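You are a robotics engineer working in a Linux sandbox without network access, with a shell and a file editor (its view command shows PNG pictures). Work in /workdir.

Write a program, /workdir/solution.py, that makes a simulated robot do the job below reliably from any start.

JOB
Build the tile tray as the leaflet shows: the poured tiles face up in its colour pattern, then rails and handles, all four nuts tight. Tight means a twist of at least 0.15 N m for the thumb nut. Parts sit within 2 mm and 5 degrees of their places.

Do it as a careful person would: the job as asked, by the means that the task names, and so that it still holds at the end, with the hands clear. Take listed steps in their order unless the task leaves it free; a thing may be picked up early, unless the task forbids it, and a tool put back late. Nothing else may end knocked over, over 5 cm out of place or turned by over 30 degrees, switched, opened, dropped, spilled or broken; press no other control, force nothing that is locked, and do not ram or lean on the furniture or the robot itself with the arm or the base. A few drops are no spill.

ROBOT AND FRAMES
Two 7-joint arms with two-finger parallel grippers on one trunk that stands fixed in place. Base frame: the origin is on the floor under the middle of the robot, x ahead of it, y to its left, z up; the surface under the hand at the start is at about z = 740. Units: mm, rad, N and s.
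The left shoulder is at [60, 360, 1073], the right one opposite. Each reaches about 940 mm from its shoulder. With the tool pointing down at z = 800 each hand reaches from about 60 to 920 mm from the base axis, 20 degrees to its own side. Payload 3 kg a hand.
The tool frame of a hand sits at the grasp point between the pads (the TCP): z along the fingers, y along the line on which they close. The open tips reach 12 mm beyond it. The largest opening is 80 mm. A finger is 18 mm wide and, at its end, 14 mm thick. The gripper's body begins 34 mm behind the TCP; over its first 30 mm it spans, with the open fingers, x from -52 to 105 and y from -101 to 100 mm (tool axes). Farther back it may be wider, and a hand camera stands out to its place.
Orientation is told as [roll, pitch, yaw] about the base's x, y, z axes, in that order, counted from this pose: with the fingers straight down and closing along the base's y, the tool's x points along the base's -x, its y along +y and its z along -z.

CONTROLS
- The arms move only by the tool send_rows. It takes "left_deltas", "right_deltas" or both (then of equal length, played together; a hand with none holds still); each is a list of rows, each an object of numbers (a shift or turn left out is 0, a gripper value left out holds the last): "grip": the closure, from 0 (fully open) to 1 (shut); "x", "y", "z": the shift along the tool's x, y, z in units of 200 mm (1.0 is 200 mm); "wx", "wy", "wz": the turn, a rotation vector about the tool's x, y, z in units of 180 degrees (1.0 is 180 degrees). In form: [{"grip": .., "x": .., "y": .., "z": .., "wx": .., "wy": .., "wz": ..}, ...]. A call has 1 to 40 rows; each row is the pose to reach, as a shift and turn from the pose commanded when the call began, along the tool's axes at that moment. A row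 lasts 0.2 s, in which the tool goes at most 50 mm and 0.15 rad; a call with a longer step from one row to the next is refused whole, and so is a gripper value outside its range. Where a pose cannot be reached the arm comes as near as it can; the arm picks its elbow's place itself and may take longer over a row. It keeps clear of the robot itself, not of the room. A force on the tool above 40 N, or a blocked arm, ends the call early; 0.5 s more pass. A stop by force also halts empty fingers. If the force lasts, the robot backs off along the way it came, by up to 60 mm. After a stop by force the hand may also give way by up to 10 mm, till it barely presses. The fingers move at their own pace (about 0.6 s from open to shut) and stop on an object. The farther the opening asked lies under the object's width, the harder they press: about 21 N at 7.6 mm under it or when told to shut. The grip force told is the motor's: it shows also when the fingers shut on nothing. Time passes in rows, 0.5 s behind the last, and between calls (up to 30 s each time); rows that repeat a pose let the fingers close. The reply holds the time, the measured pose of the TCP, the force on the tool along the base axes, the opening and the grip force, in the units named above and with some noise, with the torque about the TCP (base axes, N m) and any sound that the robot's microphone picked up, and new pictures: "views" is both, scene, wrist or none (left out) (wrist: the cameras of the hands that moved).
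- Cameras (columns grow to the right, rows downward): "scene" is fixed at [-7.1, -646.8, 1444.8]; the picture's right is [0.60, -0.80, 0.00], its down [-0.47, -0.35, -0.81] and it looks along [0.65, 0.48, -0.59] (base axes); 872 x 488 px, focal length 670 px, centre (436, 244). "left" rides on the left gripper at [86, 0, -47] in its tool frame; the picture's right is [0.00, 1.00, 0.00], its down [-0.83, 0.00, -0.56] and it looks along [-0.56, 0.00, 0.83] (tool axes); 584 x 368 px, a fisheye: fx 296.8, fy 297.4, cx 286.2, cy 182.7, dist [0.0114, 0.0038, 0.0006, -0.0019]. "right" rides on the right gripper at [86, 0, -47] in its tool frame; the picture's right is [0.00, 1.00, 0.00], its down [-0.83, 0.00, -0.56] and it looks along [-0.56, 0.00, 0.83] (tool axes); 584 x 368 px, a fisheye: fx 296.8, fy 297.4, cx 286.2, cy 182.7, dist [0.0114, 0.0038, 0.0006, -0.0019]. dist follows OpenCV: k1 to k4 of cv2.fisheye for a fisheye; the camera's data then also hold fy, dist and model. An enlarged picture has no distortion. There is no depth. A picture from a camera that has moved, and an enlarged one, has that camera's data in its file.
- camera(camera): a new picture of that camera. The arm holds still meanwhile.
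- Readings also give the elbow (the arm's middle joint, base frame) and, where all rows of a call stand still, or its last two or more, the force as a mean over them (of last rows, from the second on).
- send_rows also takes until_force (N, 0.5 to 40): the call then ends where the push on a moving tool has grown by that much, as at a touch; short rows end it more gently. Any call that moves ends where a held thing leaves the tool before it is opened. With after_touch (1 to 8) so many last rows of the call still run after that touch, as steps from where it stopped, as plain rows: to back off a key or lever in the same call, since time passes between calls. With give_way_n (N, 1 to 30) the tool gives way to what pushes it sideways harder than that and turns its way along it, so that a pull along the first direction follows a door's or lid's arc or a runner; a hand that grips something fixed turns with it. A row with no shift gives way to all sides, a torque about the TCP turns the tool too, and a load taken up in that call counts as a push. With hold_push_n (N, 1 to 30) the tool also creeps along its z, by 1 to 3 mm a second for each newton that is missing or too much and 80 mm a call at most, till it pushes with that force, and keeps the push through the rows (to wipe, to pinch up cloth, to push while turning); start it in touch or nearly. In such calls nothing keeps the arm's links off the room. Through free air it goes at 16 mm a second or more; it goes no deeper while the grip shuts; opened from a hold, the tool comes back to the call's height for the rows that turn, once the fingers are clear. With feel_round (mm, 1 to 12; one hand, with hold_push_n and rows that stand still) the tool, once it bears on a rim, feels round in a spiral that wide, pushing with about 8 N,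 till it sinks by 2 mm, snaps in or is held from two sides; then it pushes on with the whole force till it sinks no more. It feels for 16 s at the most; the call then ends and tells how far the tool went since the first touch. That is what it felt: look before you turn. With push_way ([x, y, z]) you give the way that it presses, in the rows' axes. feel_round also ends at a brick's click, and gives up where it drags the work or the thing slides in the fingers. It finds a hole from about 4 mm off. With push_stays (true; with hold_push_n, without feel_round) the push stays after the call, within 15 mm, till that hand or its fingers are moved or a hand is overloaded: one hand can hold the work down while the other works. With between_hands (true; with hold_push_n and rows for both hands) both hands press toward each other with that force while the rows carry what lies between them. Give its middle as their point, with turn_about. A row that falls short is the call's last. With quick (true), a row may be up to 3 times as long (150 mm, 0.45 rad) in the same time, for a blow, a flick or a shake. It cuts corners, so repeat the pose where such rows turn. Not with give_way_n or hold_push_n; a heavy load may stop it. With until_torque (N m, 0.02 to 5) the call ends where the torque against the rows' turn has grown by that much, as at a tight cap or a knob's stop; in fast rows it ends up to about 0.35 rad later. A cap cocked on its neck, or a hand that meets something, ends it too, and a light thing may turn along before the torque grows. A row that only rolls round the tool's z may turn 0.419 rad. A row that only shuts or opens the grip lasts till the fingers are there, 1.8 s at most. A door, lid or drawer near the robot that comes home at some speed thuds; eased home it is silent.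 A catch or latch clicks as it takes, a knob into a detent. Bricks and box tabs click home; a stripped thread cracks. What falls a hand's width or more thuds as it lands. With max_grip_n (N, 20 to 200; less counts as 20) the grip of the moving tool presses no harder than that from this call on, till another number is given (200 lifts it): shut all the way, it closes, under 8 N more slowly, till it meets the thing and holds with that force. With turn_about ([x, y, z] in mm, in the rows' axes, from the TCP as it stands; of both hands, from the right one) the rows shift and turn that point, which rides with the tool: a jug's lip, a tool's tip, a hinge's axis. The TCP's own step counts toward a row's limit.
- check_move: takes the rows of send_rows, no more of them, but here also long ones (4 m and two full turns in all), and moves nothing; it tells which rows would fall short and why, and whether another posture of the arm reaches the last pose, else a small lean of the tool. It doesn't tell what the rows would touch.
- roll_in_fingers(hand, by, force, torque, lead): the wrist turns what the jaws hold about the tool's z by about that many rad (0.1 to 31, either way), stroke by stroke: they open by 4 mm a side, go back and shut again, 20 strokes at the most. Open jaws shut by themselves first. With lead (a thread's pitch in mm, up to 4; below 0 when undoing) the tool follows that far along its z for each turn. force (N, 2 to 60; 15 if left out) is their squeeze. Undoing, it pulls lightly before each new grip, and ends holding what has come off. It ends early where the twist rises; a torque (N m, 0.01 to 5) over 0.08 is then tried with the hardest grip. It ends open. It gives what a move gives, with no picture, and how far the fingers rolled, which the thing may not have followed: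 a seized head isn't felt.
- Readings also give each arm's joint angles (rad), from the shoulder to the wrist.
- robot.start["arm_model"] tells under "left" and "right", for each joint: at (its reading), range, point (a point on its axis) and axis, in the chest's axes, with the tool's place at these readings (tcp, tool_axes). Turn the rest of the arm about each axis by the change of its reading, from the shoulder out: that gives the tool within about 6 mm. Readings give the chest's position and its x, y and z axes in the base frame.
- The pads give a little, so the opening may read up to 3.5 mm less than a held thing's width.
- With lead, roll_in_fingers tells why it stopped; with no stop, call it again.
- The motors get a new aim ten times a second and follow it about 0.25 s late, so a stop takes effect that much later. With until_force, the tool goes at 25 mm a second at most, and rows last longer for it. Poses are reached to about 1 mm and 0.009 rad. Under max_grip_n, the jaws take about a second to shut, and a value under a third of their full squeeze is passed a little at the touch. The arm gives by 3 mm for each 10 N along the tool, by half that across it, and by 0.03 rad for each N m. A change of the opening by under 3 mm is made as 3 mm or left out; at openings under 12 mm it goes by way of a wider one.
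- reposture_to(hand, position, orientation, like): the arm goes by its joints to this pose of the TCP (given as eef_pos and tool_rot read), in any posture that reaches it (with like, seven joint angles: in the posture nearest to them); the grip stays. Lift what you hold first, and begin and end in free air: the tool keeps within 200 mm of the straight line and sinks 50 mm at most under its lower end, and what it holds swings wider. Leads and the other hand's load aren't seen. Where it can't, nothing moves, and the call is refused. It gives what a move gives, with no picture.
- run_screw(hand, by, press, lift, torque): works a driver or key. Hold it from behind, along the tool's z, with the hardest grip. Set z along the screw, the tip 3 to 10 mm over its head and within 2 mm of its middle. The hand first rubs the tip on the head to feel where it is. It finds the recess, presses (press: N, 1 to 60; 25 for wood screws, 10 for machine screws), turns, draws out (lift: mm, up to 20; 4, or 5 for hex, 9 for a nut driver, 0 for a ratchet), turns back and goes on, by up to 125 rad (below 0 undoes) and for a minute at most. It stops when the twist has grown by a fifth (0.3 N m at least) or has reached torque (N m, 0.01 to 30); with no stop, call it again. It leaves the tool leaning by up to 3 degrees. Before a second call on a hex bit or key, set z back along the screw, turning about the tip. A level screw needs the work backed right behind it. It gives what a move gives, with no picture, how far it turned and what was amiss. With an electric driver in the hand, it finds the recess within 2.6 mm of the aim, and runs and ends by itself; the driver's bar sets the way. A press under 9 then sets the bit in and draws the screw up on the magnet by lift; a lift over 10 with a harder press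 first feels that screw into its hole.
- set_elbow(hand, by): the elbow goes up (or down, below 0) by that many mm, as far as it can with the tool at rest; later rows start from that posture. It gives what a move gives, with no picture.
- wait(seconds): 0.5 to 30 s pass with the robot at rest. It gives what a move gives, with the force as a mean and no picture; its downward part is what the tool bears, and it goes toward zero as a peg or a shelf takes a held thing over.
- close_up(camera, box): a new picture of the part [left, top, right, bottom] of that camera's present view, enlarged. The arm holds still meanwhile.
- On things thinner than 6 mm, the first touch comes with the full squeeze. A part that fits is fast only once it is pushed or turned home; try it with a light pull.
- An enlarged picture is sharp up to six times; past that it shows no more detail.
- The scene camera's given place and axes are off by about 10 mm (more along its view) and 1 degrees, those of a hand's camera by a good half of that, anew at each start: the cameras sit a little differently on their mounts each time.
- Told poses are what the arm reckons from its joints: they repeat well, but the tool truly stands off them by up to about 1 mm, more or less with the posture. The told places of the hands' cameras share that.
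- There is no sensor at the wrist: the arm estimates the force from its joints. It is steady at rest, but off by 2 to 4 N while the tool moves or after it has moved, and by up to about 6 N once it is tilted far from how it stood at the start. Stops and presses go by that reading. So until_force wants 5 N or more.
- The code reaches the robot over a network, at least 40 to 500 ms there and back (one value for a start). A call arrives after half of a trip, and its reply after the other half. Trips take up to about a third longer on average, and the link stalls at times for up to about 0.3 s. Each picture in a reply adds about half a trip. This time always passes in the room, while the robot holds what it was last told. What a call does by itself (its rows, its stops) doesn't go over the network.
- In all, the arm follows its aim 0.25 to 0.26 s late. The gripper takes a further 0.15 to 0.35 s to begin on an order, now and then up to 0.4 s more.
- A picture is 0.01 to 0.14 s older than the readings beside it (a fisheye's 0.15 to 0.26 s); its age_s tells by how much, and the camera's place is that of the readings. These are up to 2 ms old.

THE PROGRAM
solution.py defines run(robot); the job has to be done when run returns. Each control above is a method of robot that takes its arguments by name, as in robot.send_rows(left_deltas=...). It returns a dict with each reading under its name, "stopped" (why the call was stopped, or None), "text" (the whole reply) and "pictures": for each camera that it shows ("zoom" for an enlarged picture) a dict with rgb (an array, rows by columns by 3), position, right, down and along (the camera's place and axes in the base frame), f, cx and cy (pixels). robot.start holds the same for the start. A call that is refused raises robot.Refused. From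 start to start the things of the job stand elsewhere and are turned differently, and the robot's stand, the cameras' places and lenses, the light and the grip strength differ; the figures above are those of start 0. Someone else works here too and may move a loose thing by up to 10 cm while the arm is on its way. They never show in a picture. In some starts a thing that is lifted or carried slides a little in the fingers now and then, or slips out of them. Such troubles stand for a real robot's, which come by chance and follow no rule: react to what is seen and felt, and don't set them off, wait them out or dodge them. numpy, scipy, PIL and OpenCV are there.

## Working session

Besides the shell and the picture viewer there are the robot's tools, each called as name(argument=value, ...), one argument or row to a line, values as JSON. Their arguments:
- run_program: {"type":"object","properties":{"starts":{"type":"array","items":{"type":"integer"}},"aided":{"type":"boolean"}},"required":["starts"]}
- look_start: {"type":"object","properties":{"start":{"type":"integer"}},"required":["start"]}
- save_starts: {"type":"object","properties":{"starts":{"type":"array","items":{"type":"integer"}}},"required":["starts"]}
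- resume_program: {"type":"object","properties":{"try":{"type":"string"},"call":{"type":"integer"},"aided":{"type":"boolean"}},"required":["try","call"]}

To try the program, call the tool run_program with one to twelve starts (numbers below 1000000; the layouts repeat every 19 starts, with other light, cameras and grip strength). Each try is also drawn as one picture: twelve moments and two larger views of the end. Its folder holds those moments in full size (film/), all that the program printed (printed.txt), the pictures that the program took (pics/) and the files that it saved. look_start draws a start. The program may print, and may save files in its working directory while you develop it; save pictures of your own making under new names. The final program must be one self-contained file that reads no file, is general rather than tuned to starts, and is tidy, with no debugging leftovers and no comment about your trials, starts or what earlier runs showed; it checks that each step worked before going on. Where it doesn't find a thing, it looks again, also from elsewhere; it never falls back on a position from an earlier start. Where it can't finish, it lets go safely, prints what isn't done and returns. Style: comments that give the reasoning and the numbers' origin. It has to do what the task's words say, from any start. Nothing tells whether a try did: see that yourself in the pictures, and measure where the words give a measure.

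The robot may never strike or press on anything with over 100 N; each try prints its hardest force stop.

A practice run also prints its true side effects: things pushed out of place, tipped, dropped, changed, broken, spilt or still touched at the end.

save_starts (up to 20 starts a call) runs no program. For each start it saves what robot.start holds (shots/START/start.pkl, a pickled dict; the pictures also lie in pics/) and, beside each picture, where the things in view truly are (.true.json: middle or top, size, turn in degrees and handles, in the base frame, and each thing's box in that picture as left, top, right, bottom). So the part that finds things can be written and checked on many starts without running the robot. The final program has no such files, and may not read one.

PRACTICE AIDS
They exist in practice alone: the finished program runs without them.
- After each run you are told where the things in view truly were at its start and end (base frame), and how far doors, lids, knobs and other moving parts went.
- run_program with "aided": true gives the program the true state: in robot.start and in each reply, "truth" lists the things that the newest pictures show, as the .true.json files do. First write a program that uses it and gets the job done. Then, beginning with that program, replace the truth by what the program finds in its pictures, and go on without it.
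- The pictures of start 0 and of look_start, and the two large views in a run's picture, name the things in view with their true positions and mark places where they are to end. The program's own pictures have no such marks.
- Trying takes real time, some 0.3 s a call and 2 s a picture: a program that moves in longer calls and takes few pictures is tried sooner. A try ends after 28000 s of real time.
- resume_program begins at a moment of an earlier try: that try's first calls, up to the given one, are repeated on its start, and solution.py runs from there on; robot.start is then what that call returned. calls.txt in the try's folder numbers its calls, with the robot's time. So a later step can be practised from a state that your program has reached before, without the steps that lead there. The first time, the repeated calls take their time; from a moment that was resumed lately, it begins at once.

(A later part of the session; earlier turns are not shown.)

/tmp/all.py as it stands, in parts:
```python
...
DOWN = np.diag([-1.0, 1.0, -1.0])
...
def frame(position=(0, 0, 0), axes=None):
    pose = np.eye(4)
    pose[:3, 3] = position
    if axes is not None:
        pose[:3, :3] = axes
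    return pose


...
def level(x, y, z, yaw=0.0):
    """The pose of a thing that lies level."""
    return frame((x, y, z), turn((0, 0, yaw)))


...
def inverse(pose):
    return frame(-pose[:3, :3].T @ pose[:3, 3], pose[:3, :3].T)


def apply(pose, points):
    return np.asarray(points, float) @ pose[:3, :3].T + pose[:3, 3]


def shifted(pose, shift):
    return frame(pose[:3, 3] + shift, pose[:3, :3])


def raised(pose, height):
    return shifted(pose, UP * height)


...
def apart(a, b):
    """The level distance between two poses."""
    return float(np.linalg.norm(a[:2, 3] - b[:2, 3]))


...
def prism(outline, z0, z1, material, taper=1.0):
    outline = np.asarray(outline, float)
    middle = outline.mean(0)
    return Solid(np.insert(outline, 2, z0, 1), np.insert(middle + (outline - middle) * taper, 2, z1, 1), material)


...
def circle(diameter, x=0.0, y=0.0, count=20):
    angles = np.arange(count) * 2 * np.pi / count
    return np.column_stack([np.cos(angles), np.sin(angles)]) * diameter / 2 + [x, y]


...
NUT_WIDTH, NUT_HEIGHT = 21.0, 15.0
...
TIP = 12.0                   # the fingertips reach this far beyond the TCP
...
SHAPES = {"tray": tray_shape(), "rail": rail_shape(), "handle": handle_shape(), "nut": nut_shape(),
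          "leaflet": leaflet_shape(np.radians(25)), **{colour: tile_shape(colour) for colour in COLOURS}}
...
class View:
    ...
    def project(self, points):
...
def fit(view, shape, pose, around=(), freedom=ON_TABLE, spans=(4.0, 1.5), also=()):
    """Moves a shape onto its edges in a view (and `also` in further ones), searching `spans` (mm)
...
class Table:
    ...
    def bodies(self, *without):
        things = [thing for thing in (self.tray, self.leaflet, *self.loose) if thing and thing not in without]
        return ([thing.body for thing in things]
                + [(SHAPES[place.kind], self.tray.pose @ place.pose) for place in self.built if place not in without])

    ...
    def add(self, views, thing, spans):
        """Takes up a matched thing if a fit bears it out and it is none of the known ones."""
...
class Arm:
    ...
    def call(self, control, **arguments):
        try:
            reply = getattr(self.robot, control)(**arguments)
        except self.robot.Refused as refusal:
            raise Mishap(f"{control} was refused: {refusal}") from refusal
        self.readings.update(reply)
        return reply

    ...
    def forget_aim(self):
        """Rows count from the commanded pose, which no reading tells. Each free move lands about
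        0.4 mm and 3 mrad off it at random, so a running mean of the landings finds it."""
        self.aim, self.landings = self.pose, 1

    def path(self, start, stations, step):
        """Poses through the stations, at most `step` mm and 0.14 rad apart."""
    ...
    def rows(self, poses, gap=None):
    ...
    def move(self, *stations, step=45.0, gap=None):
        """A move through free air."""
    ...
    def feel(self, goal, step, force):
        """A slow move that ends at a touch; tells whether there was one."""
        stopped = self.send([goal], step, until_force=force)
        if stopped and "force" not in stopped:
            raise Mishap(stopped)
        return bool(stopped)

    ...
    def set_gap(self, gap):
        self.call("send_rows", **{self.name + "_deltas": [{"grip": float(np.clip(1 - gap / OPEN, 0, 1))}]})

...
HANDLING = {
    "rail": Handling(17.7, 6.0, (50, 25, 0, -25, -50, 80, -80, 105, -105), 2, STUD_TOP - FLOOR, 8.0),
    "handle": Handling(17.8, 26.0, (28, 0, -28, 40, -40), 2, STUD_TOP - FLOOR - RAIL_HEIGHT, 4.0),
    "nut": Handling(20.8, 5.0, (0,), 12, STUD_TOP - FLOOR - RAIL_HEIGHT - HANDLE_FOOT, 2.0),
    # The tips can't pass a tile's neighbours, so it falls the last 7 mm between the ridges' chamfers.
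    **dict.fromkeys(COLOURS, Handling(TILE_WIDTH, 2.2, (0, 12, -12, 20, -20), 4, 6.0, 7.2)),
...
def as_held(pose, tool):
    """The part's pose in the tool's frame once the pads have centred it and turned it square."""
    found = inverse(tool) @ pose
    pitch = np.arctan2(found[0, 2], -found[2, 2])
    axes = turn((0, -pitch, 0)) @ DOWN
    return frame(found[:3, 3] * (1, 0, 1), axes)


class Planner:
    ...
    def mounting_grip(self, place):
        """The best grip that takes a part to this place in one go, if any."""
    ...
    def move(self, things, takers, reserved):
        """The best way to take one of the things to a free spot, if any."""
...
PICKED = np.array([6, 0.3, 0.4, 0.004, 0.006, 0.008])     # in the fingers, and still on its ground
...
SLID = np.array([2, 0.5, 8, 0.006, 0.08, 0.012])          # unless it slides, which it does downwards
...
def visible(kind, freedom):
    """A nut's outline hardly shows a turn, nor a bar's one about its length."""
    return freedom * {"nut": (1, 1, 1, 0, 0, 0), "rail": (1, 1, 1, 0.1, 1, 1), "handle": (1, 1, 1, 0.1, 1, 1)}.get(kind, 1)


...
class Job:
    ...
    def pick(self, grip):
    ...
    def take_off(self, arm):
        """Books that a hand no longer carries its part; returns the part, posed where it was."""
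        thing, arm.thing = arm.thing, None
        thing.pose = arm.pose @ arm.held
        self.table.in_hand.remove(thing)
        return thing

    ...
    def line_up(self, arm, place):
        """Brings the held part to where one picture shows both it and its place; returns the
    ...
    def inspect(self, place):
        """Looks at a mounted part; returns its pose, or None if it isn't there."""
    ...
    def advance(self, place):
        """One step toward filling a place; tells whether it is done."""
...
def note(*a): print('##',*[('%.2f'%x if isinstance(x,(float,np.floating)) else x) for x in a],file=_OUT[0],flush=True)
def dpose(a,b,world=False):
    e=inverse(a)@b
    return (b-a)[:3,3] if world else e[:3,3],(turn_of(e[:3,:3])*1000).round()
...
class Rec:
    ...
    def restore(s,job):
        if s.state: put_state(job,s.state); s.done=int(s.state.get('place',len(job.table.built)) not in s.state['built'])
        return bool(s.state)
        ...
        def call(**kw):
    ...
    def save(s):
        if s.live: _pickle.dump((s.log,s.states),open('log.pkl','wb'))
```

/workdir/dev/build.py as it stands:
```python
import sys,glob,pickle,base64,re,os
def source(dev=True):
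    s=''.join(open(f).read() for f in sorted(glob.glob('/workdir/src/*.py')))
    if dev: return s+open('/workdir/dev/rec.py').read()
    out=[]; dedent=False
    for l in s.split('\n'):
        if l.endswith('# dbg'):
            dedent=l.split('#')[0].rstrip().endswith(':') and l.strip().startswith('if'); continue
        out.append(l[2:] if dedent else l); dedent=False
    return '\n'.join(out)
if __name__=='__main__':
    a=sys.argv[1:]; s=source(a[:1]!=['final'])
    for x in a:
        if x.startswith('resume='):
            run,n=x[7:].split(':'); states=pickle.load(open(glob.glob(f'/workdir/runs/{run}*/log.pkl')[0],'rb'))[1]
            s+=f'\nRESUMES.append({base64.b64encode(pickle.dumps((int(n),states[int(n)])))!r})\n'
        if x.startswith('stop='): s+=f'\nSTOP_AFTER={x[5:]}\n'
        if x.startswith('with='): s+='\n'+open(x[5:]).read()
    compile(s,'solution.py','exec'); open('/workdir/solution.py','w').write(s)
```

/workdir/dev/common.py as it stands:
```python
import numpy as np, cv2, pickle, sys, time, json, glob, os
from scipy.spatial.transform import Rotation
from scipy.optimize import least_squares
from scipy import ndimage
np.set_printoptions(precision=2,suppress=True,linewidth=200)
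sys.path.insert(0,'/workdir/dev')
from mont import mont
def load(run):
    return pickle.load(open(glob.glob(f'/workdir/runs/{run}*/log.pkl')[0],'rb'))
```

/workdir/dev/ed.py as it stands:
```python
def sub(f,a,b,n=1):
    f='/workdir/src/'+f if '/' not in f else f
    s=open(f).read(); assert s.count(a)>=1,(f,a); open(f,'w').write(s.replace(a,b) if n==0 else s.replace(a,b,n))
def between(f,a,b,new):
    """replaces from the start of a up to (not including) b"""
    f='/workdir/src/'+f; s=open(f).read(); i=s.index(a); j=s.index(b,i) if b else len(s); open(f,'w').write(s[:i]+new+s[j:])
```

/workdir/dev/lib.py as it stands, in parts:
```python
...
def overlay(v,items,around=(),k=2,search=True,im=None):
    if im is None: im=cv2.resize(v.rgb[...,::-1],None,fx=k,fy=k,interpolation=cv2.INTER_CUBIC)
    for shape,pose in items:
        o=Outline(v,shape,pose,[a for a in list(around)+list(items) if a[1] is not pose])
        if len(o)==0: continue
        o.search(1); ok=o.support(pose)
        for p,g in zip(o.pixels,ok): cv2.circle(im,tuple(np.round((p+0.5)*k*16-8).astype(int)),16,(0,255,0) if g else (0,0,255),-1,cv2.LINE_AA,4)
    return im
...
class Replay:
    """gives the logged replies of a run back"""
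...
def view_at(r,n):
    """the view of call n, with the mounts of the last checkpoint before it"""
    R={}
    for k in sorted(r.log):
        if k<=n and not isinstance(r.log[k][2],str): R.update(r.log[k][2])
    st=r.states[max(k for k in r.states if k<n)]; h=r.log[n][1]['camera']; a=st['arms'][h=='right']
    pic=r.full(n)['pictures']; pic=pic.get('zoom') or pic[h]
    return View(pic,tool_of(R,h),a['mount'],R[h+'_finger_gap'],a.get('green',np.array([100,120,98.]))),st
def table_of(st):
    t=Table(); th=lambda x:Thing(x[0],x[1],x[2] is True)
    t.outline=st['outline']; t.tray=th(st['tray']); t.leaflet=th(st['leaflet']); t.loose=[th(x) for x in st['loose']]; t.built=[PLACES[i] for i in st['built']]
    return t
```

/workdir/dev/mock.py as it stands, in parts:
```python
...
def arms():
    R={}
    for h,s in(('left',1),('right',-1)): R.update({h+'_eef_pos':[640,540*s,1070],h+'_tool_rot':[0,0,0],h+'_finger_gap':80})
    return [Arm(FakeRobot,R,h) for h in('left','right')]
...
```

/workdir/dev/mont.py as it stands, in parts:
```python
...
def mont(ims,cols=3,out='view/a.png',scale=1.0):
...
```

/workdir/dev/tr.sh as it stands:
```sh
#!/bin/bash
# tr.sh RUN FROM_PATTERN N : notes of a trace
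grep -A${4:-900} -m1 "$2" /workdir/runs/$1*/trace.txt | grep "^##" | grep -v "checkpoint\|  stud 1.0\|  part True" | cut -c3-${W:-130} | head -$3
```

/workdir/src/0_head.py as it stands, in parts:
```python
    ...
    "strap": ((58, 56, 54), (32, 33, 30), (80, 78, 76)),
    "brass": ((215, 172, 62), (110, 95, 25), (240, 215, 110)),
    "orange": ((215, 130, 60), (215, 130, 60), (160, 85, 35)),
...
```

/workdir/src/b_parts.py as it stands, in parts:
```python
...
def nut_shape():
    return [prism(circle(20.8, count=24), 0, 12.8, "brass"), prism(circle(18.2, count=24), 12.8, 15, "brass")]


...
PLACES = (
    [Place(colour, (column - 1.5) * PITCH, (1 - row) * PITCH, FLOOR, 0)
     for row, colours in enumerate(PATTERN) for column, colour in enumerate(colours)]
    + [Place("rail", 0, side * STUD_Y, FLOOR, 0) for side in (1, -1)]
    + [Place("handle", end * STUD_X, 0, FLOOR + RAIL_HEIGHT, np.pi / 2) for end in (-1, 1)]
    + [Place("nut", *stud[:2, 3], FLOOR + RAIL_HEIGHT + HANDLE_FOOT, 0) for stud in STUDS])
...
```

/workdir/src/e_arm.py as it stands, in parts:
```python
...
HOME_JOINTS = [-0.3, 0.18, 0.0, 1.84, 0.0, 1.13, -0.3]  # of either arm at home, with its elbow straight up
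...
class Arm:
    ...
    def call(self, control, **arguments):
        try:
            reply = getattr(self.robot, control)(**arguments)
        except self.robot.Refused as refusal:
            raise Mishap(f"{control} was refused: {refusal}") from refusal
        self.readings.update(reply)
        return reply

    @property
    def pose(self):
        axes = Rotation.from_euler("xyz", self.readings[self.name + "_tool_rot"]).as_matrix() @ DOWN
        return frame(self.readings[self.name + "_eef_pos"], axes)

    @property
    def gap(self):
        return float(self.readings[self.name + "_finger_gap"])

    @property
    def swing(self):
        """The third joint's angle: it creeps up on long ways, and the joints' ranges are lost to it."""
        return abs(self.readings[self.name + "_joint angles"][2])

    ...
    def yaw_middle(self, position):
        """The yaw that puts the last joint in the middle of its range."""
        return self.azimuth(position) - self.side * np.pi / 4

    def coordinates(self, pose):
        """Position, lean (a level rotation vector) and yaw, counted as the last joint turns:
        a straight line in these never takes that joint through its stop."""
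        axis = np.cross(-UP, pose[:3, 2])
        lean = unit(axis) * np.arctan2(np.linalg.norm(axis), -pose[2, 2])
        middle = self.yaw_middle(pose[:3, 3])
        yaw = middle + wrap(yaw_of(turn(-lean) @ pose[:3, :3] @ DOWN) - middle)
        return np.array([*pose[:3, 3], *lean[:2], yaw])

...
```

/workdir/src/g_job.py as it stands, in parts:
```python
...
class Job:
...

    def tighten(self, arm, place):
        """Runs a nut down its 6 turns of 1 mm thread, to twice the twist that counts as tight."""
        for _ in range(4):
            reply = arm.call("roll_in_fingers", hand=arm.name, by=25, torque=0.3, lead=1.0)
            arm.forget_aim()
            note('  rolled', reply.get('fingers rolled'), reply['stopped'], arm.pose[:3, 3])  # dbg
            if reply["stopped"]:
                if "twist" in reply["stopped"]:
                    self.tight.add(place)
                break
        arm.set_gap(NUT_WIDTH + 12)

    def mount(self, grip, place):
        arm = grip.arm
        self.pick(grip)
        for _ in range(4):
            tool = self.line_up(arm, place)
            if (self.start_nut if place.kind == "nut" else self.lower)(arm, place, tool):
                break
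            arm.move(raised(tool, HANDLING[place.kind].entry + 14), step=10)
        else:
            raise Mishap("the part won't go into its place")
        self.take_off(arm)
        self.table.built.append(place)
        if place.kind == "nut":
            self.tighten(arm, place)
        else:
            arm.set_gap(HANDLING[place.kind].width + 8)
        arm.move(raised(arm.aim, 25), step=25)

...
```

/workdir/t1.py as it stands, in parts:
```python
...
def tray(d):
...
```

View /workdir/view/a.png

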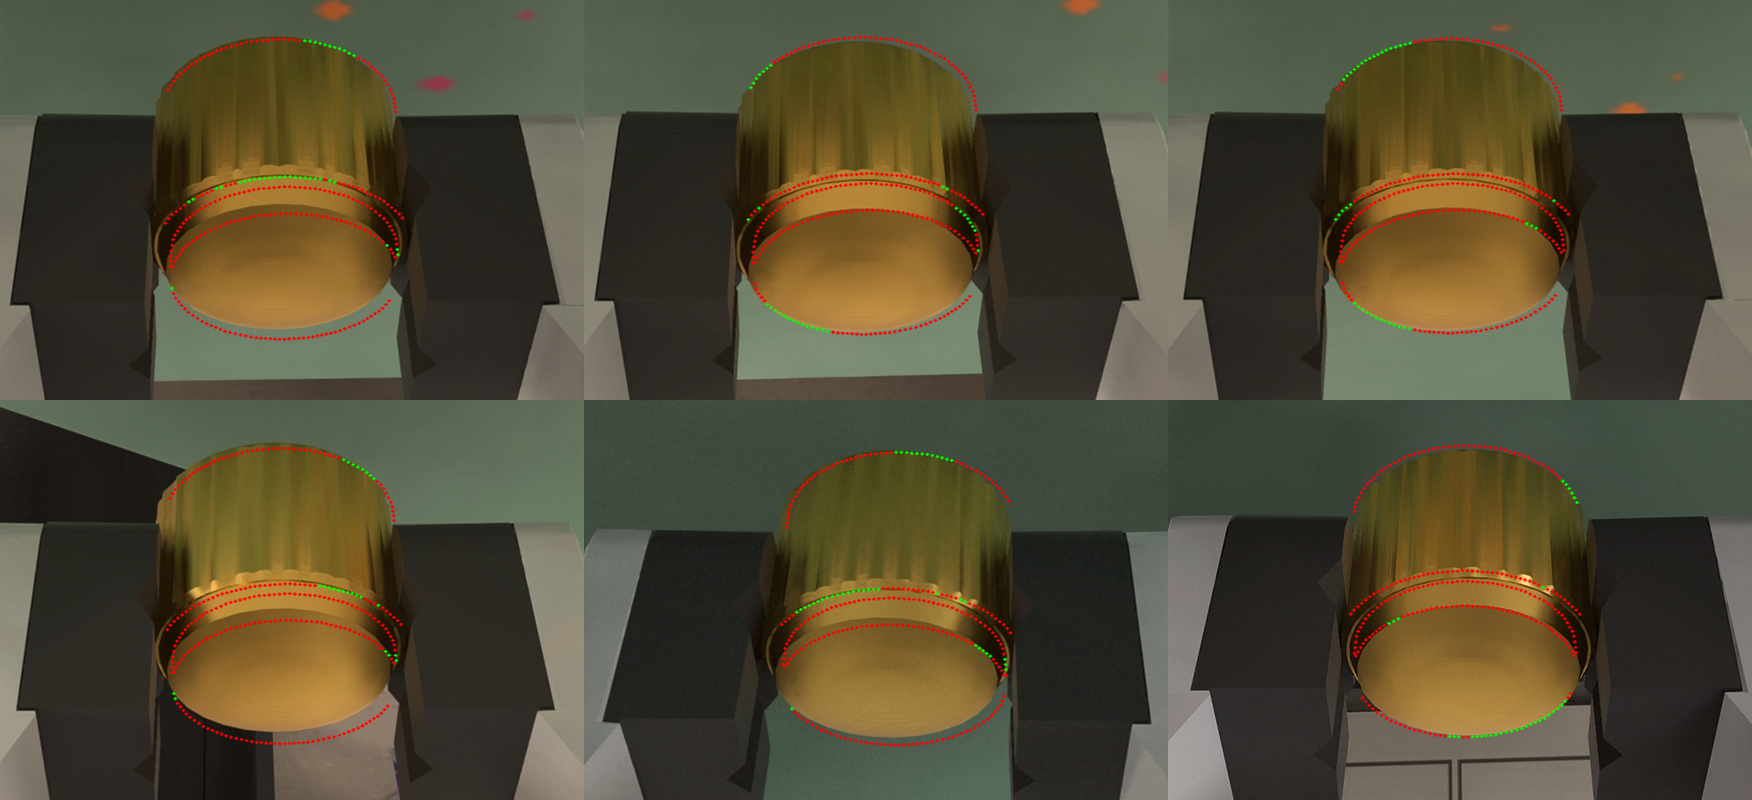

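```bash
cd /workdir; grep -h "rolled" runs/026_start30[1235]/trace.txt | grep -v "None\|TEXT" | cut -c1-100 | awk '{$1="";print}' | head -20; python3 - <<'E'
import sys; sys.path.insert(0,'dev')
from ed import *
sub('0_head.py','"brass": ((215, 172, 62), (110, 95, 25), (240, 215, 110)),','"brass": ((160, 130, 42), (160, 130, 42), (215, 172, 62), (110, 95, 25), (240, 215, 110)),')
E
cat > /tmp/t.py <<'E'
import sys; sys.path.insert(0,'/workdir/dev')
from lib import *
import re
C=[]
for run in range(300,306):
    r=Replay(f'026_start{run}'); L=open(r.dir+'trace.txt').read().split('\n'); n=0; kind=''
    print(run,max(x[2].get('left_grip_force',0) for x in r.log.values() if not isinstance(x[2],str)),end='; ')
    for l in L:
        if re.match(r'\d+ ',l): n=int(l.split()[0])
        if l.startswith('## pick'): kind=l.split()[2]
        if kind=='nut' and l.startswith('##   part True'):
            v=[float(x) for x in re.findall(r'-?\d+\.?\d*',l)]; top=view_at(r,n)[0]; pose=level(v[0],v[1],740)
        if kind=='nut' and l.startswith('##   picked'):
            C.append((run,top,view_at(r,n)[0],pose))
pickle.dump(C,open('/tmp/nuts.pkl','wb')); print(len(C))
def shape(d=20.8,ch=0.0,h=15,cap=18.2,sh=12.8):
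    s=[prism(circle(d,count=24),ch,sh,'brass'),prism(circle(cap,count=24),sh,h,'brass')]
    return s+([prism(circle(d-2*ch,count=24),0,ch,'brass',taper=d/(d-2*ch))] if ch else [])
def test(**k):
    S=shape(**k); out=[]
    for run,top,v,pose in C[::2]:
        p,s=fit(top,S,pose,[],np.array([3,3,0,0,0,0]),(2,1,0.7))
        h=v.tool@as_held(frame(p[:3,3],v.tool[:3,:3]@DOWN),v.tool)
        q,s2=fit(v,S,h,[],np.array([3,3,0,0,0,0]),(3,1.5,0.7)); out.append((s,s2,*(inverse(h)@q)[:2,3]))
    out=np.array(out); print(k,out.mean(0),out.std(0)[2:])
for k in ({},dict(ch=0.5),dict(ch=1.0),dict(h=14.5),dict(h=14),dict(ch=0.5,h=14.5),dict(d=20.4),dict(cap=17.8),dict(cap=17.4),dict(cap=17.8,ch=0.5),dict(cap=18.6,h=14,sh=12)): test(**k)
E
python3 /tmp/t.py
```

```text
 rolled 4.36 the twist at the wrist rose to the torque asked for [ 688.9 -131.4 790. ]
 rolled 8.06 the twist at the wrist rose to the torque asked for [482.8 88.5 789.2]
 rolled 3.51 the twist at the wrist rose to the torque asked for [452. -94.7 790.8]
 rolled 13.40 the twist at the wrist rose to the torque asked for [716.9 50.5 787.3]
 rolled 10.16 the twist at the wrist rose to the torque asked for [568.4 -50.7 789.4]
 rolled 10.86 the twist at the wrist rose to the torque asked for [772.5 171.4 794.1]
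 rolled 5.06 the twist at the wrist rose to the torque asked for [583.7 184.2 792.9]
 rolled 5.01 the twist at the wrist rose to the torque asked for [751.5 -65.8 791.4]
 rolled 8.08 the twist at the wrist rose to the torque asked for [529.1 23.5 792.3]
 rolled 13.28 it turns too hard, or the strokes slip, at about 0.22 N m [730.6 246.8 792.5]
 rolled 2.20 the twist at the wrist rose to the torque asked for [729.4 246.8 792.4]
 rolled 7.03 the twist at the wrist rose to the torque asked for [565.1 -45.8 789.8]
 rolled 4.17 the twist at the wrist rose to the torque asked for [776.3 166.8 792.9]
 rolled 13.16 the twist at the wrist rose to the torque asked for [590.7 189. 787.6]
 rolled 7.26 the twist at the wrist rose to the torque asked for [747. -69.8 789.8]
300 23.8; 301 35.5; 302 36.8; 303 22.7; 304 41.7; 305 40.8; 30
{} [ 0.57  0.46  0.07 -0.13] [0.42 0.32]
{'ch': 0.5} [ 0.68  0.78 -0.54 -0.15] [0.44 0.34]
{'ch': 1.0} [ 0.65  0.7  -0.94 -0.13] [0.43 0.34]
{'h': 14.5} [ 0.6   0.7  -0.21 -0.12] [0.46 0.32]
{'h': 14} [ 0.54  0.47 -0.21 -0.11] [0.43 0.32]
{'ch': 0.5, 'h': 14.5} [ 0.59  0.68 -0.61 -0.14] [0.46 0.33]
{'d': 20.4} [ 0.46  0.5  -0.22 -0.09] [0.43 0.31]
{'cap': 17.8} [ 0.59  0.54 -0.15 -0.14] [0.41 0.32]
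{'cap': 17.4} [ 0.59  0.67 -0.28 -0.13] [0.44 0.32]
{'cap': 17.8, 'ch': 0.5} [ 0.69  0.81 -0.62 -0.14] [0.45 0.34]
{'cap': 18.6, 'h': 14, 'sh': 12} [ 0.59  0.49 -0.42 -0.1 ] [0.41 0.32]
```

```bash
cd /workdir; python3 - <<'E'
import sys; sys.path.insert(0,'dev')
from ed import *
between('b_parts.py','def nut_shape','def leaflet_shape','''def nut_shape():
    return [prism(circle(19.8, count=24), 0, 0.5, "brass", taper=20.8 / 19.8),
            prism(circle(20.8, count=24), 0.5, 12.8, "brass"), prism(circle(17.8, count=24), 12.8, 15, "brass")]


''')
import pickle
s=pickle.load(open('shots/200/start.pkl','rb'))
for h in('left','right'): print(s['arm_model'][h]['range'][6],s['arm_model'][h]['axis'][6],s['arm_model'][h]['point'][6],s['arm_model'][h]['tcp'])
E
grep -A1 "PLACE 1[26]" runs/026_start30[034]/trace.txt | grep check
cat > dev/x10.py <<'E'
def run(robot):
    robot=Rec(robot); job=Job(robot); robot.restore(job); T=job.table
    def tz(a): return a.readings[a.name+'_wrist_torque'][2]
    def j7(a): return a.readings[a.name+'_joint angles'][6]
    def roll(a,by,lead=0,rest=0,**kw):
        n=int(np.ceil(abs(by)/0.41)); rows=[dict(wz=by*k/n/np.pi,z=lead*by*k/n/2/np.pi/200) for k in range(1,n+1)]
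        return a.call('send_rows',**{a.name+'_deltas':rows+rows[-1:]*rest},**kw)
    try:
      for i,place in enumerate(PLACES[16:18]):
        grip=job.planner.mounting_grip(place)
        while grip is None:
            job.advance(place); grip=job.planner.mounting_grip(place)
        a=grip.arm; job.pick(grip); tool=job.line_up(a,place)
        top=raised(tool,HANDLING['nut'].entry)
        for off in ((2.5,0,0),(0,-2.5,0),(-2.5,2,0),(0,0,0))[2*i:2*i+2]+((0,0,0),)*(i==0):
            t=shifted(top,tool[:3,:3]@off); a.move(raised(t,4),step=10); a.feel(raised(t,-8),1,5); p=(inverse(top)@a.pose)[:3,3]
            r=a.call('send_rows',**{a.name+'_deltas':[{}]*2},hold_push_n=8,feel_round=4); a.forget_aim()
            print('off',off,'touch',p,'then',(inverse(top)@a.pose)[:3,3],str(r['stopped'])[:90],'%.0f'%r['time_s'])
            if off!=(0,0,0): a.move(raised(top,8),step=5)
        job.take_off(a); T.built.append(place); out=[]; hits=0
        for k in range(13):
            j=j7(a); r=roll(a,1.75-j,1.0,0,until_torque=0.25); t0=tz(a); went=j7(a)-j
            a.call('wait',seconds=0.5); t1=tz(a); a.set_gap(30); t2=tz(a)
            out.append('%.1f%s[%.2f %.2f]z%.1f'%(went,'S'*bool(r['stopped']),t0-t2,t1-t2,a.pose[2,3]))
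            hits+=abs(t1-t2)>0.12
            if hits==3: break
            roll(a,-2.9-j7(a)); a.set_gap(0)
        print(*out); a.forget_aim(); a.set_gap(33)
        roll(a,-0.79-j7(a)); r=a.call('roll_in_fingers',hand=a.name,by=10,torque=0.2,lead=1.0); print(r.get('fingers rolled'),r['stopped']); a.forget_aim()
        a.move(raised(a.aim,30)); print((job.inspect(place)-T.tray.pose@place.pose)[:3,3])
    finally: robot.save()
E
python3 dev/build.py with=dev/x10.py $(for s in 303 304; do echo resume=026_start$s:$(grep -A1 "PLACE 16" runs/026_start$s/trace.txt | awk '/check/{print $3}'); done)
```

```text
[-3.64774, 2.07694] [0.0002, -0.0003, 1.0] [451.4, 331.3, 98.0] [451.3, 331.3, -2.0]
[-3.64774, 2.07694] [0.0002, -0.0002, -1.0] [587.0, -201.7, 94.2] [587.1, -201.7, -5.8]
runs/026_start300/trace.txt-## checkpoint 288 real 435
runs/026_start300/trace.txt-## checkpoint 458 real 737
runs/026_start303/trace.txt-## checkpoint 297 real 461
runs/026_start303/trace.txt-## checkpoint 396 real 639
runs/026_start304/trace.txt-## checkpoint 279 real 469
runs/026_start304/trace.txt-## checkpoint 360 real 636
```

```bash
cd /workdir; python3 - <<'E'
import sys; sys.path.insert(0,'dev')
from ed import *
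f='/workdir/dev/x10.py'
sub(f,"return a.readings[a.name+'_joint angles'][6]","return -a.side*(a.readings[a.name+'_joint angles'][6]+0.785)")
sub(f,"1.75-j","2.4-j"); sub(f,"-2.9-j7","-2.4-j7"); sub(f,"-0.79-j7","-j7")
E
python3 dev/build.py with=dev/x10.py resume=026_start303:396 resume=026_start304:360
```

```text
(no output)
```

resume_program(
  try="026_start303",
  call=396,
)

```text
start 303: the program ran to its end; ended at 893 s after 186 calls; force stops 0; side effects: none; picture: runs/027_start303/film.png
truly, at the start (base frame, mm): tray base middle [631.0, 134.0, 760.0], turned -95.0 degrees; poured tile middle [803.0, 351.0, 744.0], turned 101.0 degrees; poured tile middle [870.0, 433.0, 744.0], turned 78.0 degrees; poured tile middle [492.0, 671.0, 744.0], turned 61.0 degrees; poured tile middle [540.0, 485.0, 744.0], turned 156.0 degrees; poured tile middle [471.0, 181.0, 744.0], turned 11.0 degrees; poured tile middle [864.0, 514.0, 744.0], turned 130.0 degrees; poured tile middle [464.0, 79.0, 744.0], turned -179.0 degrees; poured tile middle [508.0, 333.0, 744.0], turned 8.0 degrees; poured tile middle [672.0, 349.0, 744.0], turned 177.0 degrees; poured tile middle [738.0, 436.0, 744.0], turned -23.0 degrees; poured tile middle [458.0, 469.0, 744.0], turned 43.0 degrees; poured tile middle [767.0, 593.0, 744.0], turned 92.0 degrees; side rail middle [667.0, -33.0, 748.0], turned -2.0 degrees; tray handle middle [605.0, -255.0, 758.0], turned 91.0 degrees; side rail middle [598.0, -119.0, 748.0], turned -4.0 degrees
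truly, at the end (base frame, mm): tray base middle [623.0, 133.0, 760.0], turned -95.0 degrees; poured tile middle [563.0, 59.0, 756.0], turned -5.0 degrees; poured tile middle [678.0, 154.0, 756.0], turned -5.0 degrees; poured tile middle [626.0, 159.0, 756.0], turned -95.0 degrees; poured tile middle [669.0, 49.0, 756.0], turned 175.0 degrees; poured tile middle [568.0, 111.0, 756.0], turned -95.0 degrees; poured tile middle [673.0, 102.0, 756.0], turned -5.0 degrees; poured tile middle [573.0, 164.0, 756.0], turned 85.0 degrees; poured tile middle [616.0, 54.0, 756.0], turned -95.0 degrees; poured tile middle [578.0, 217.0, 756.0], turned 85.0 degrees; poured tile middle [621.0, 106.0, 756.0], turned -5.0 degrees; poured tile middle [631.0, 212.0, 756.0], turned -95.0 degrees; poured tile middle [683.0, 207.0, 756.0], turned -5.0 degrees; side rail middle [531.0, 142.0, 760.0], turned -95.0 degrees; tray handle middle [635.0, 252.0, 786.0], turned -95.0 degrees; side rail middle [716.0, 125.0, 760.0], turned -95.0 degrees
resumed 396 497.7 497.8
off (2.5, 0, 0) touch [ 1.81 -0.18  3.  ] then [3.29 0.69 3.7 ] stopped in row 2 (right hand): it sank and bears again, or is held from two sides; the com 527
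off (0, -2.5, 0) touch [ 0.06 -2.94  0.3 ] then [4.47 1.59 5.71] stopped in row 2 (right hand): it sank and bears again, or is held from two sides; the com 547
off (0, 0, 0) touch [0.35 0.45 5.7 ] then [1.6  8.87 6.6 ] None 568
1.0S[0.05 0.01]z790.9 3.9[0.00 -0.02]z790.7 3.8[0.00 -0.01]z789.8 3.8[0.13 0.11]z789.3 3.8[0.08 0.06]z788.3 3.8[-0.03 -0.03]z787.8 3.8[-0.03 -0.03]z787.0 1.1S[0.01 0.03]z786.4 4.2[-0.02 -0.02]z786.0 3.8[-0.04 -0.05]z785.4 1.5S[-0.01 0.05]z785.1 0.5S[0.13 0.08]z785.0 4.2[0.01 0.05]z785.2
3.735 the twist at the wrist rose to the torque asked for
[-0.4  -0.31  0.91]
off (-2.5, 2, 0) touch [-2.74  1.9  -0.58] then [-0.82  1.34  3.31] stopped in row 2 (left hand): it sank and bears again, or is held from two sides; the comm 746
off (0, 0, 0) touch [0.63 0.57 3.3 ] then [0.59 0.66 3.6 ] stopped in row 2 (left hand): it sank and bears again, or is held from two sides; the comm 756
2.2[0.06 0.03]z794.1 3.8[0.08 0.09]z793.3 3.8[0.14 0.10]z792.6 3.8[0.07 0.07]z791.1 3.9[0.01 0.05]z791.0 3.8[-0.03 -0.03]z790.2 3.9[0.04 0.04]z789.2 3.1S[0.01 0.01]z788.7 3.9[0.07 0.06]z788.4 3.8[0.12 0.00]z786.9 0.2S[0.21 0.18]z787.1 4.2[-0.02 0.02]z786.7 3.8[-0.03 -0.16]z786.1
0.297 the twist at the wrist rose to the torque asked for
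[0.   0.48 0.82]
```

```bash
cd /workdir; python3 - <<'E'
import re,json,glob
for s in range(300,306):
    out=''; on=False
    for l in open(f'runs/026_start{s}/trace.txt'):
        if l.startswith('## === PLACE'): on='nut' in l; out+='\n%d'%s*on
        if not on: continue
        if l.startswith('##   nut'): out+=' |sink'+l.split(']')[0].split()[-1]
        if l.startswith('##   rolled'):
            z=re.findall(r'\d+\.\d*',l)[-1]; out+=' %.0f%s'%(float(l.split()[2]),'T' if 'rose' in l else 'H' if 'hard' in l else '')+('@'+z if 'None' not in l else '')
        if l.startswith('##   seated'): out+=' h='+l.split(']')[0].split()[-1]
    print(re.sub(r'( \|sink\S+)+( \|sink\S+)',r'\2',out)[:420],end='')
j=json.load(open('shots/200/pics/000_right.true.json')); j=j if isinstance(j,list) else j.get('things',j)
print(); print([t for t in j if 'nut' in str(t)][:1], len(j))
E
```

```text
300 |sink-2.89 19 16 5H@791.4 h=1.56 12 9 11 17 h=1.27 11 13 13 16 h=1.66 16 10 3H@789.5 h=1.33 8H@790.2 h=1.17
301 |sink-2.8 18 16 4T@790. h=0.69
301 |sink-3.05 19 16 8T@789.2 h=0.88
301 |sink-3.21 19 16 8 13 h=1.22 4T@790.8 h=0.52
301 |sink-3.26 18 16 13T@787.3 h=0.34
302 |sink-3.04 19 16 10T@789.4 h=2.18
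302 |sink-4.51 18 16 11T@794.1 h=0.74
302 |sink-3.44 19 16 5T@792.9 h=-0.21
302 |sink-2.82 18 16 5T@791.4 h=1.
303 |sink-3.04 19 19 16 8T@792.3 h=-0.43
303 |sink-4.31 18 19 11 13H@792.5 h=0.4 18 2T@792.4 h=0.31
303 |sink-2.91 19 19 9 19
304 |sink-3.95 19 16 13 16
305 |sink-2.92 18 16 7T@789.8 h=1.11
305 |sink-3.99 18 16 4T@792.9 h=0.66
305 |sink-3.38 18 16 8 13T@787.6 h=1.09
305 |sink-3.6 18 19 7T@789.8 h=0.41
[] 16
```

```bash
cd /workdir; python3 - <<'E'
import sys; sys.path.insert(0,'dev')
from ed import *
between('g_job.py','    def tighten(','    def mount(','''    def tighten(self, arm, place):
        """Runs a nut down its 6 turns of thread (1 mm each) to a twist of 0.25 N m. The wrist feels
        a twist only to 0.1 N m, so a stop counts when a second try confirms it. Failing that, it goes
        on for 3 more turns: even the weakest grip slips on a seated nut only at over 0.2 N m."""
        rolled, stopped = 0, False
        while rolled < 57:
            reply = arm.call("roll_in_fingers", hand=arm.name, by=6 if stopped else 19, force=30, torque=0.25, lead=1.0)
            note('  rolled', reply.get('fingers rolled'), reply['stopped'], arm.pose[:3, 3])  # dbg
            if stopped and reply["stopped"] and reply["fingers rolled"] < 1.5:
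                break
            rolled, stopped = rolled + max(reply["fingers rolled"], 3), reply["stopped"]
        arm.forget_aim()
        arm.set_gap(NUT_WIDTH + 12)
        self.tight.add(place)

''')
sub('e_arm.py','''        middle = self.yaw_middle(pose[:3, 3])
''','''        # With that joint near a stop, the half-turn beyond the stop still counts as that side.
        middle = self.yaw_middle(pose[:3, 3]) + 0.2 * self.side * (self.joints[6] + np.pi / 4)
''')
sub('e_arm.py','''    @property
    def swing(self):''','''    @property
    def joints(self):
        return self.readings[self.name + "_joint angles"]

    @property
    def swing(self):''')
sub('e_arm.py','abs(self.readings[self.name + "_joint angles"][2])','abs(self.joints[2])')
sub('/workdir/dev/mock.py',"h+'_finger_gap':80}","h+'_finger_gap':80,h+'_joint angles':HOME_JOINTS}")
E
for s in "300 12" "301 7"; do set -- $s; echo $1; W=125 dev/tr.sh 026_start$1 "PLACE $2" 70 | grep -v "tray\|stud\|survey\|set down" | grep -m1 -B22 "won't go" | grep -A30 "^ pick"| sed 's/  */ /g'; done
```

```text
300
 pick rail right [ 624.36 -253.05 740. ] cost 0.44 lean 0.00 swing 0.02
 picked 0.73 [-0.27 -0. 0. ] [0. 0. 0.]
 !!! MISHAP stopped in row 4 (right hand): the held thing left the tool; the commanded pose is now the measured one
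 pick rail right [ 629.24 -190.29 740. ] cost 0.50 lean 0.00 swing 0.08
 picked 0.73 [-0.13 -0.02 0.02] [0. 1. 2.]
 held 0.64 [-0.07 0. 0.01] [-0. 1. 0.] loose 0.64 [-0.1 0.01 -0.14] [-0. 3. 0.]
 held 0.58 [-0.04 -0. -0. ] [0. 0. 0.] loose 0.55 [-0.06 -0. -0.45] [0. 4. 0.]
 lowered 17.00 [-0.39 -0.19 -0.01] [ 4. -1. -3.]
 held 0.39 [ 0.03 0.02 -0.01] [-0. -0. -1.] loose 0.49 [-2.16 0.01 1.88] [ -0. -22. -2.]
 held 0.33 [ 0. -0.01 0.02] [0. 1. 1.] loose 0.51 [ 2. -0.02 -0.92] [ 0. 15. 1.]
 lowered 17.00 [ 0.31 0.11 13.33] [-0. -3. -0.]
 held 0.33 [ 0. -0. -0.03] [ 0. -1. 0.] loose 0.50 [ 2.13 -0.01 -1.13] [0. 7. 0.]
 lowered 17.00 [-0.03 0.27 13.41] [-1. -4. 1.]
 held 0.34 [-0. 0. -0.01] [-0. -1. -0.] loose 0.52 [ 2.04 -0. -0.04] [ 0. -1. -0.]
 lowered 17.00 [ 0.4 -0. 12.39] [ 4. -1. 0.]
 !!! MISHAP the part won't go into its place
301
 pick magenta left [636.84 352.64 740. ] cost 0.51 lean 0.00 swing 0.24
 picked 0.85 [-0.18 0.03 0.04] [ 0. -0. -1.]
 held 0.89 [0.02 0. 0.03] [ 0. -1. -1.] loose 0.88 [ 0.02 -0. 0.04] [ 0. -1. -2.]
 held 0.06 [0.03 0. 0.02] [ 0. 0. -0.] loose 0.86 [-0.04 -0.01 -4.74] [ -0. -61. 1.]
 held 0.87 [-0.04 -0. -0.02] [-0. 0. 0.] loose 0.87 [-0.06 0. -0. ] [-0. 0. 1.]
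 lowered 7.20 [0.18 0.43 3.45] [-0. 4. 6.]
 held 0.88 [ 0.01 -0. 0.02] [-0. -0. 0.] loose 0.89 [-0.02 -0.01 0.06] [-0. -1. 0.]
 lowered 7.20 [ 0.21 -0.39 2.97] [ 2. -4. -1.]
 held 0.91 [ 0.01 -0.01 -0. ] [-0. -0. 0.] loose 0.92 [ 0.06 -0.01 -0.04] [-0. -1. 0.]
 lowered 7.20 [ 0.1 -0.44 3.03] [-3. 3. -1.]
 held 0.91 [ 0.01 0. -0.01] [-0. -0. -0.] loose 0.90 [ 0.05 -0. -0.04] [-0. -1. -0.]
 lowered 7.20 [0.07 0.31 3.27] [2. 3. 4.]
 !!! MISHAP the part won't go into its place
```

```bash
cd /workdir; cat > dev/heldcases.py <<'E'
"""all held-part close-ups of logged runs: (run, n, kind, view, state, held at the pick, first?)"""
import sys; sys.path.insert(0,'/workdir/dev')
from lib import *
import re
def held_cases(runs,kinds):
    out=[]
    for run in runs:
        r=Replay(run); n=0; kind=''
        for l in open(r.dir+'trace.txt'):
            if re.match(r'\d+ ',l): n=int(l.split()[0])
            v=[float(x) for x in re.findall(r'-?\d+\.?\d*',l)]
            if l.startswith('## pick'): kind=l.split()[2]; lean=v[-2]; spot=level(*v[:3]); held=None
            if kind not in kinds or lean>1: continue
            if l.startswith('##   picked'):
                view,st=view_at(r,n); t=table_of(st); t.loose=[x for x in t.loose if apart(x.pose,spot)>20]; best=(0,)
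                for off in HANDLING[kind].offsets[:3]:
                    h=view.tool@frame((-off,0,TIP+HANDLING[kind].tips),DOWN)
                    p,s=fit(view,SHAPES[kind],h,t.bodies(),visible(kind,PICKED),(6,3,1.5,1))
                    if s>best[0]+0.1: best=(s,p)
                held=inverse(view.tool)@best[1]; k=0
            if l.startswith('##   held') and held is not None:
                view,st=view_at(r,n); k+=1
                out.append(dict(run=run,n=n,kind=kind,view=view,around=t.bodies(),held=held,k=k,old=v))
    return out
E
cat > /tmp/t.py <<'E'
from heldcases import *
C=held_cases(['026_start300'],['rail']); ims=[]
for c in C[2:4]:
    v=c['view']; b=v.tool@c['held']; S=SHAPES['rail']
    o,s=fit(v,S,b,c['around'],visible('rail',SLID),(7,3,1.5,1)); print(c['n'],s,dpose(b,o))
    px=v.project(apply(b,(-119,0,16))).astype(int)*2; x=max(px[0]-210,0); y=max(px[1]-220,0)
    ims+=[overlay(v,[(S,p)],c['around'])[y:y+700,x:x+420] for p in (b,o)]
mont(ims,4)
E
PYTHONPATH=dev python3 /tmp/t.py
```

```text
Traceback (most recent call last):
  File "/tmp/t.py", line 1, in <module>
    from heldcases import *
  File "/workdir/dev/heldcases.py", line 3, in <module>
    from lib import *
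  File "/workdir/dev/lib.py", line 3, in <module>
    from common import *
  File "/workdir/dev/common.py", line 1, in <module>
    import numpy as np, cv2, pickle, sys, time, json, glob, os
ModuleNotFoundError: No module named 'cv2'
```

View /workdir/view/a.png

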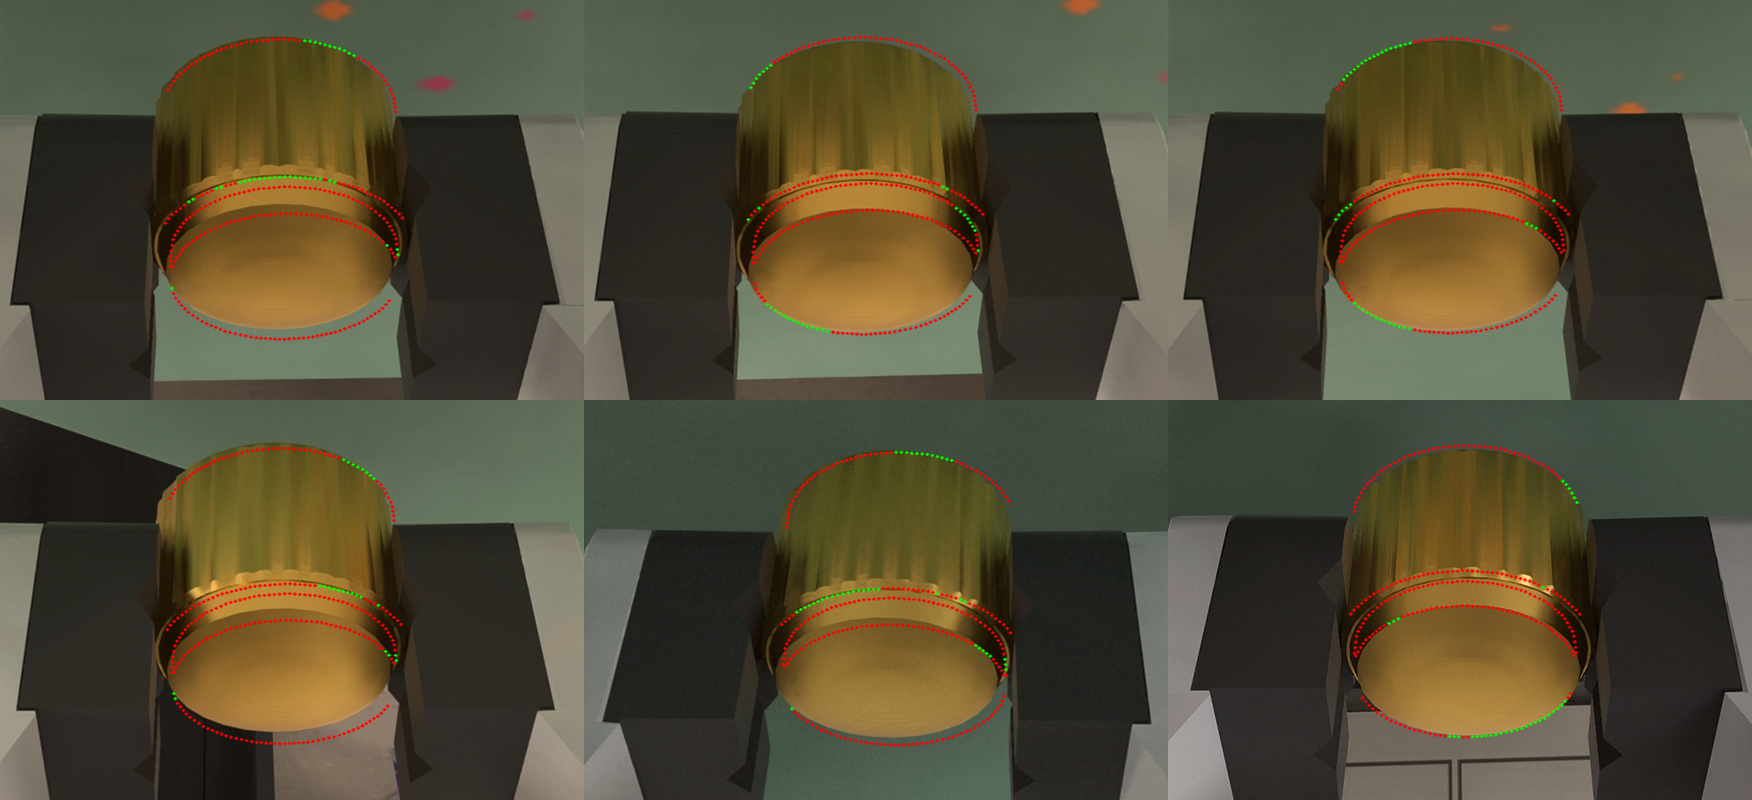

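```bash
cd /workdir; cat > dev/py <<'E'
#!/bin/bash
cd /workdir; rm -f view/a.png; PYTHONPATH=/workdir/dev:$PYTHONPATH python3 "$@"
E
chmod +x dev/py; dev/py /tmp/t.py
```

```text
330 0.8823529411764706 (array([ 0.  ,  0.03, -0.18]), array([-0.,  1., -1.]))
333 0.8125 (array([-0.  , -0.01, -0.16]), array([ 0.,  2., -0.]))
```

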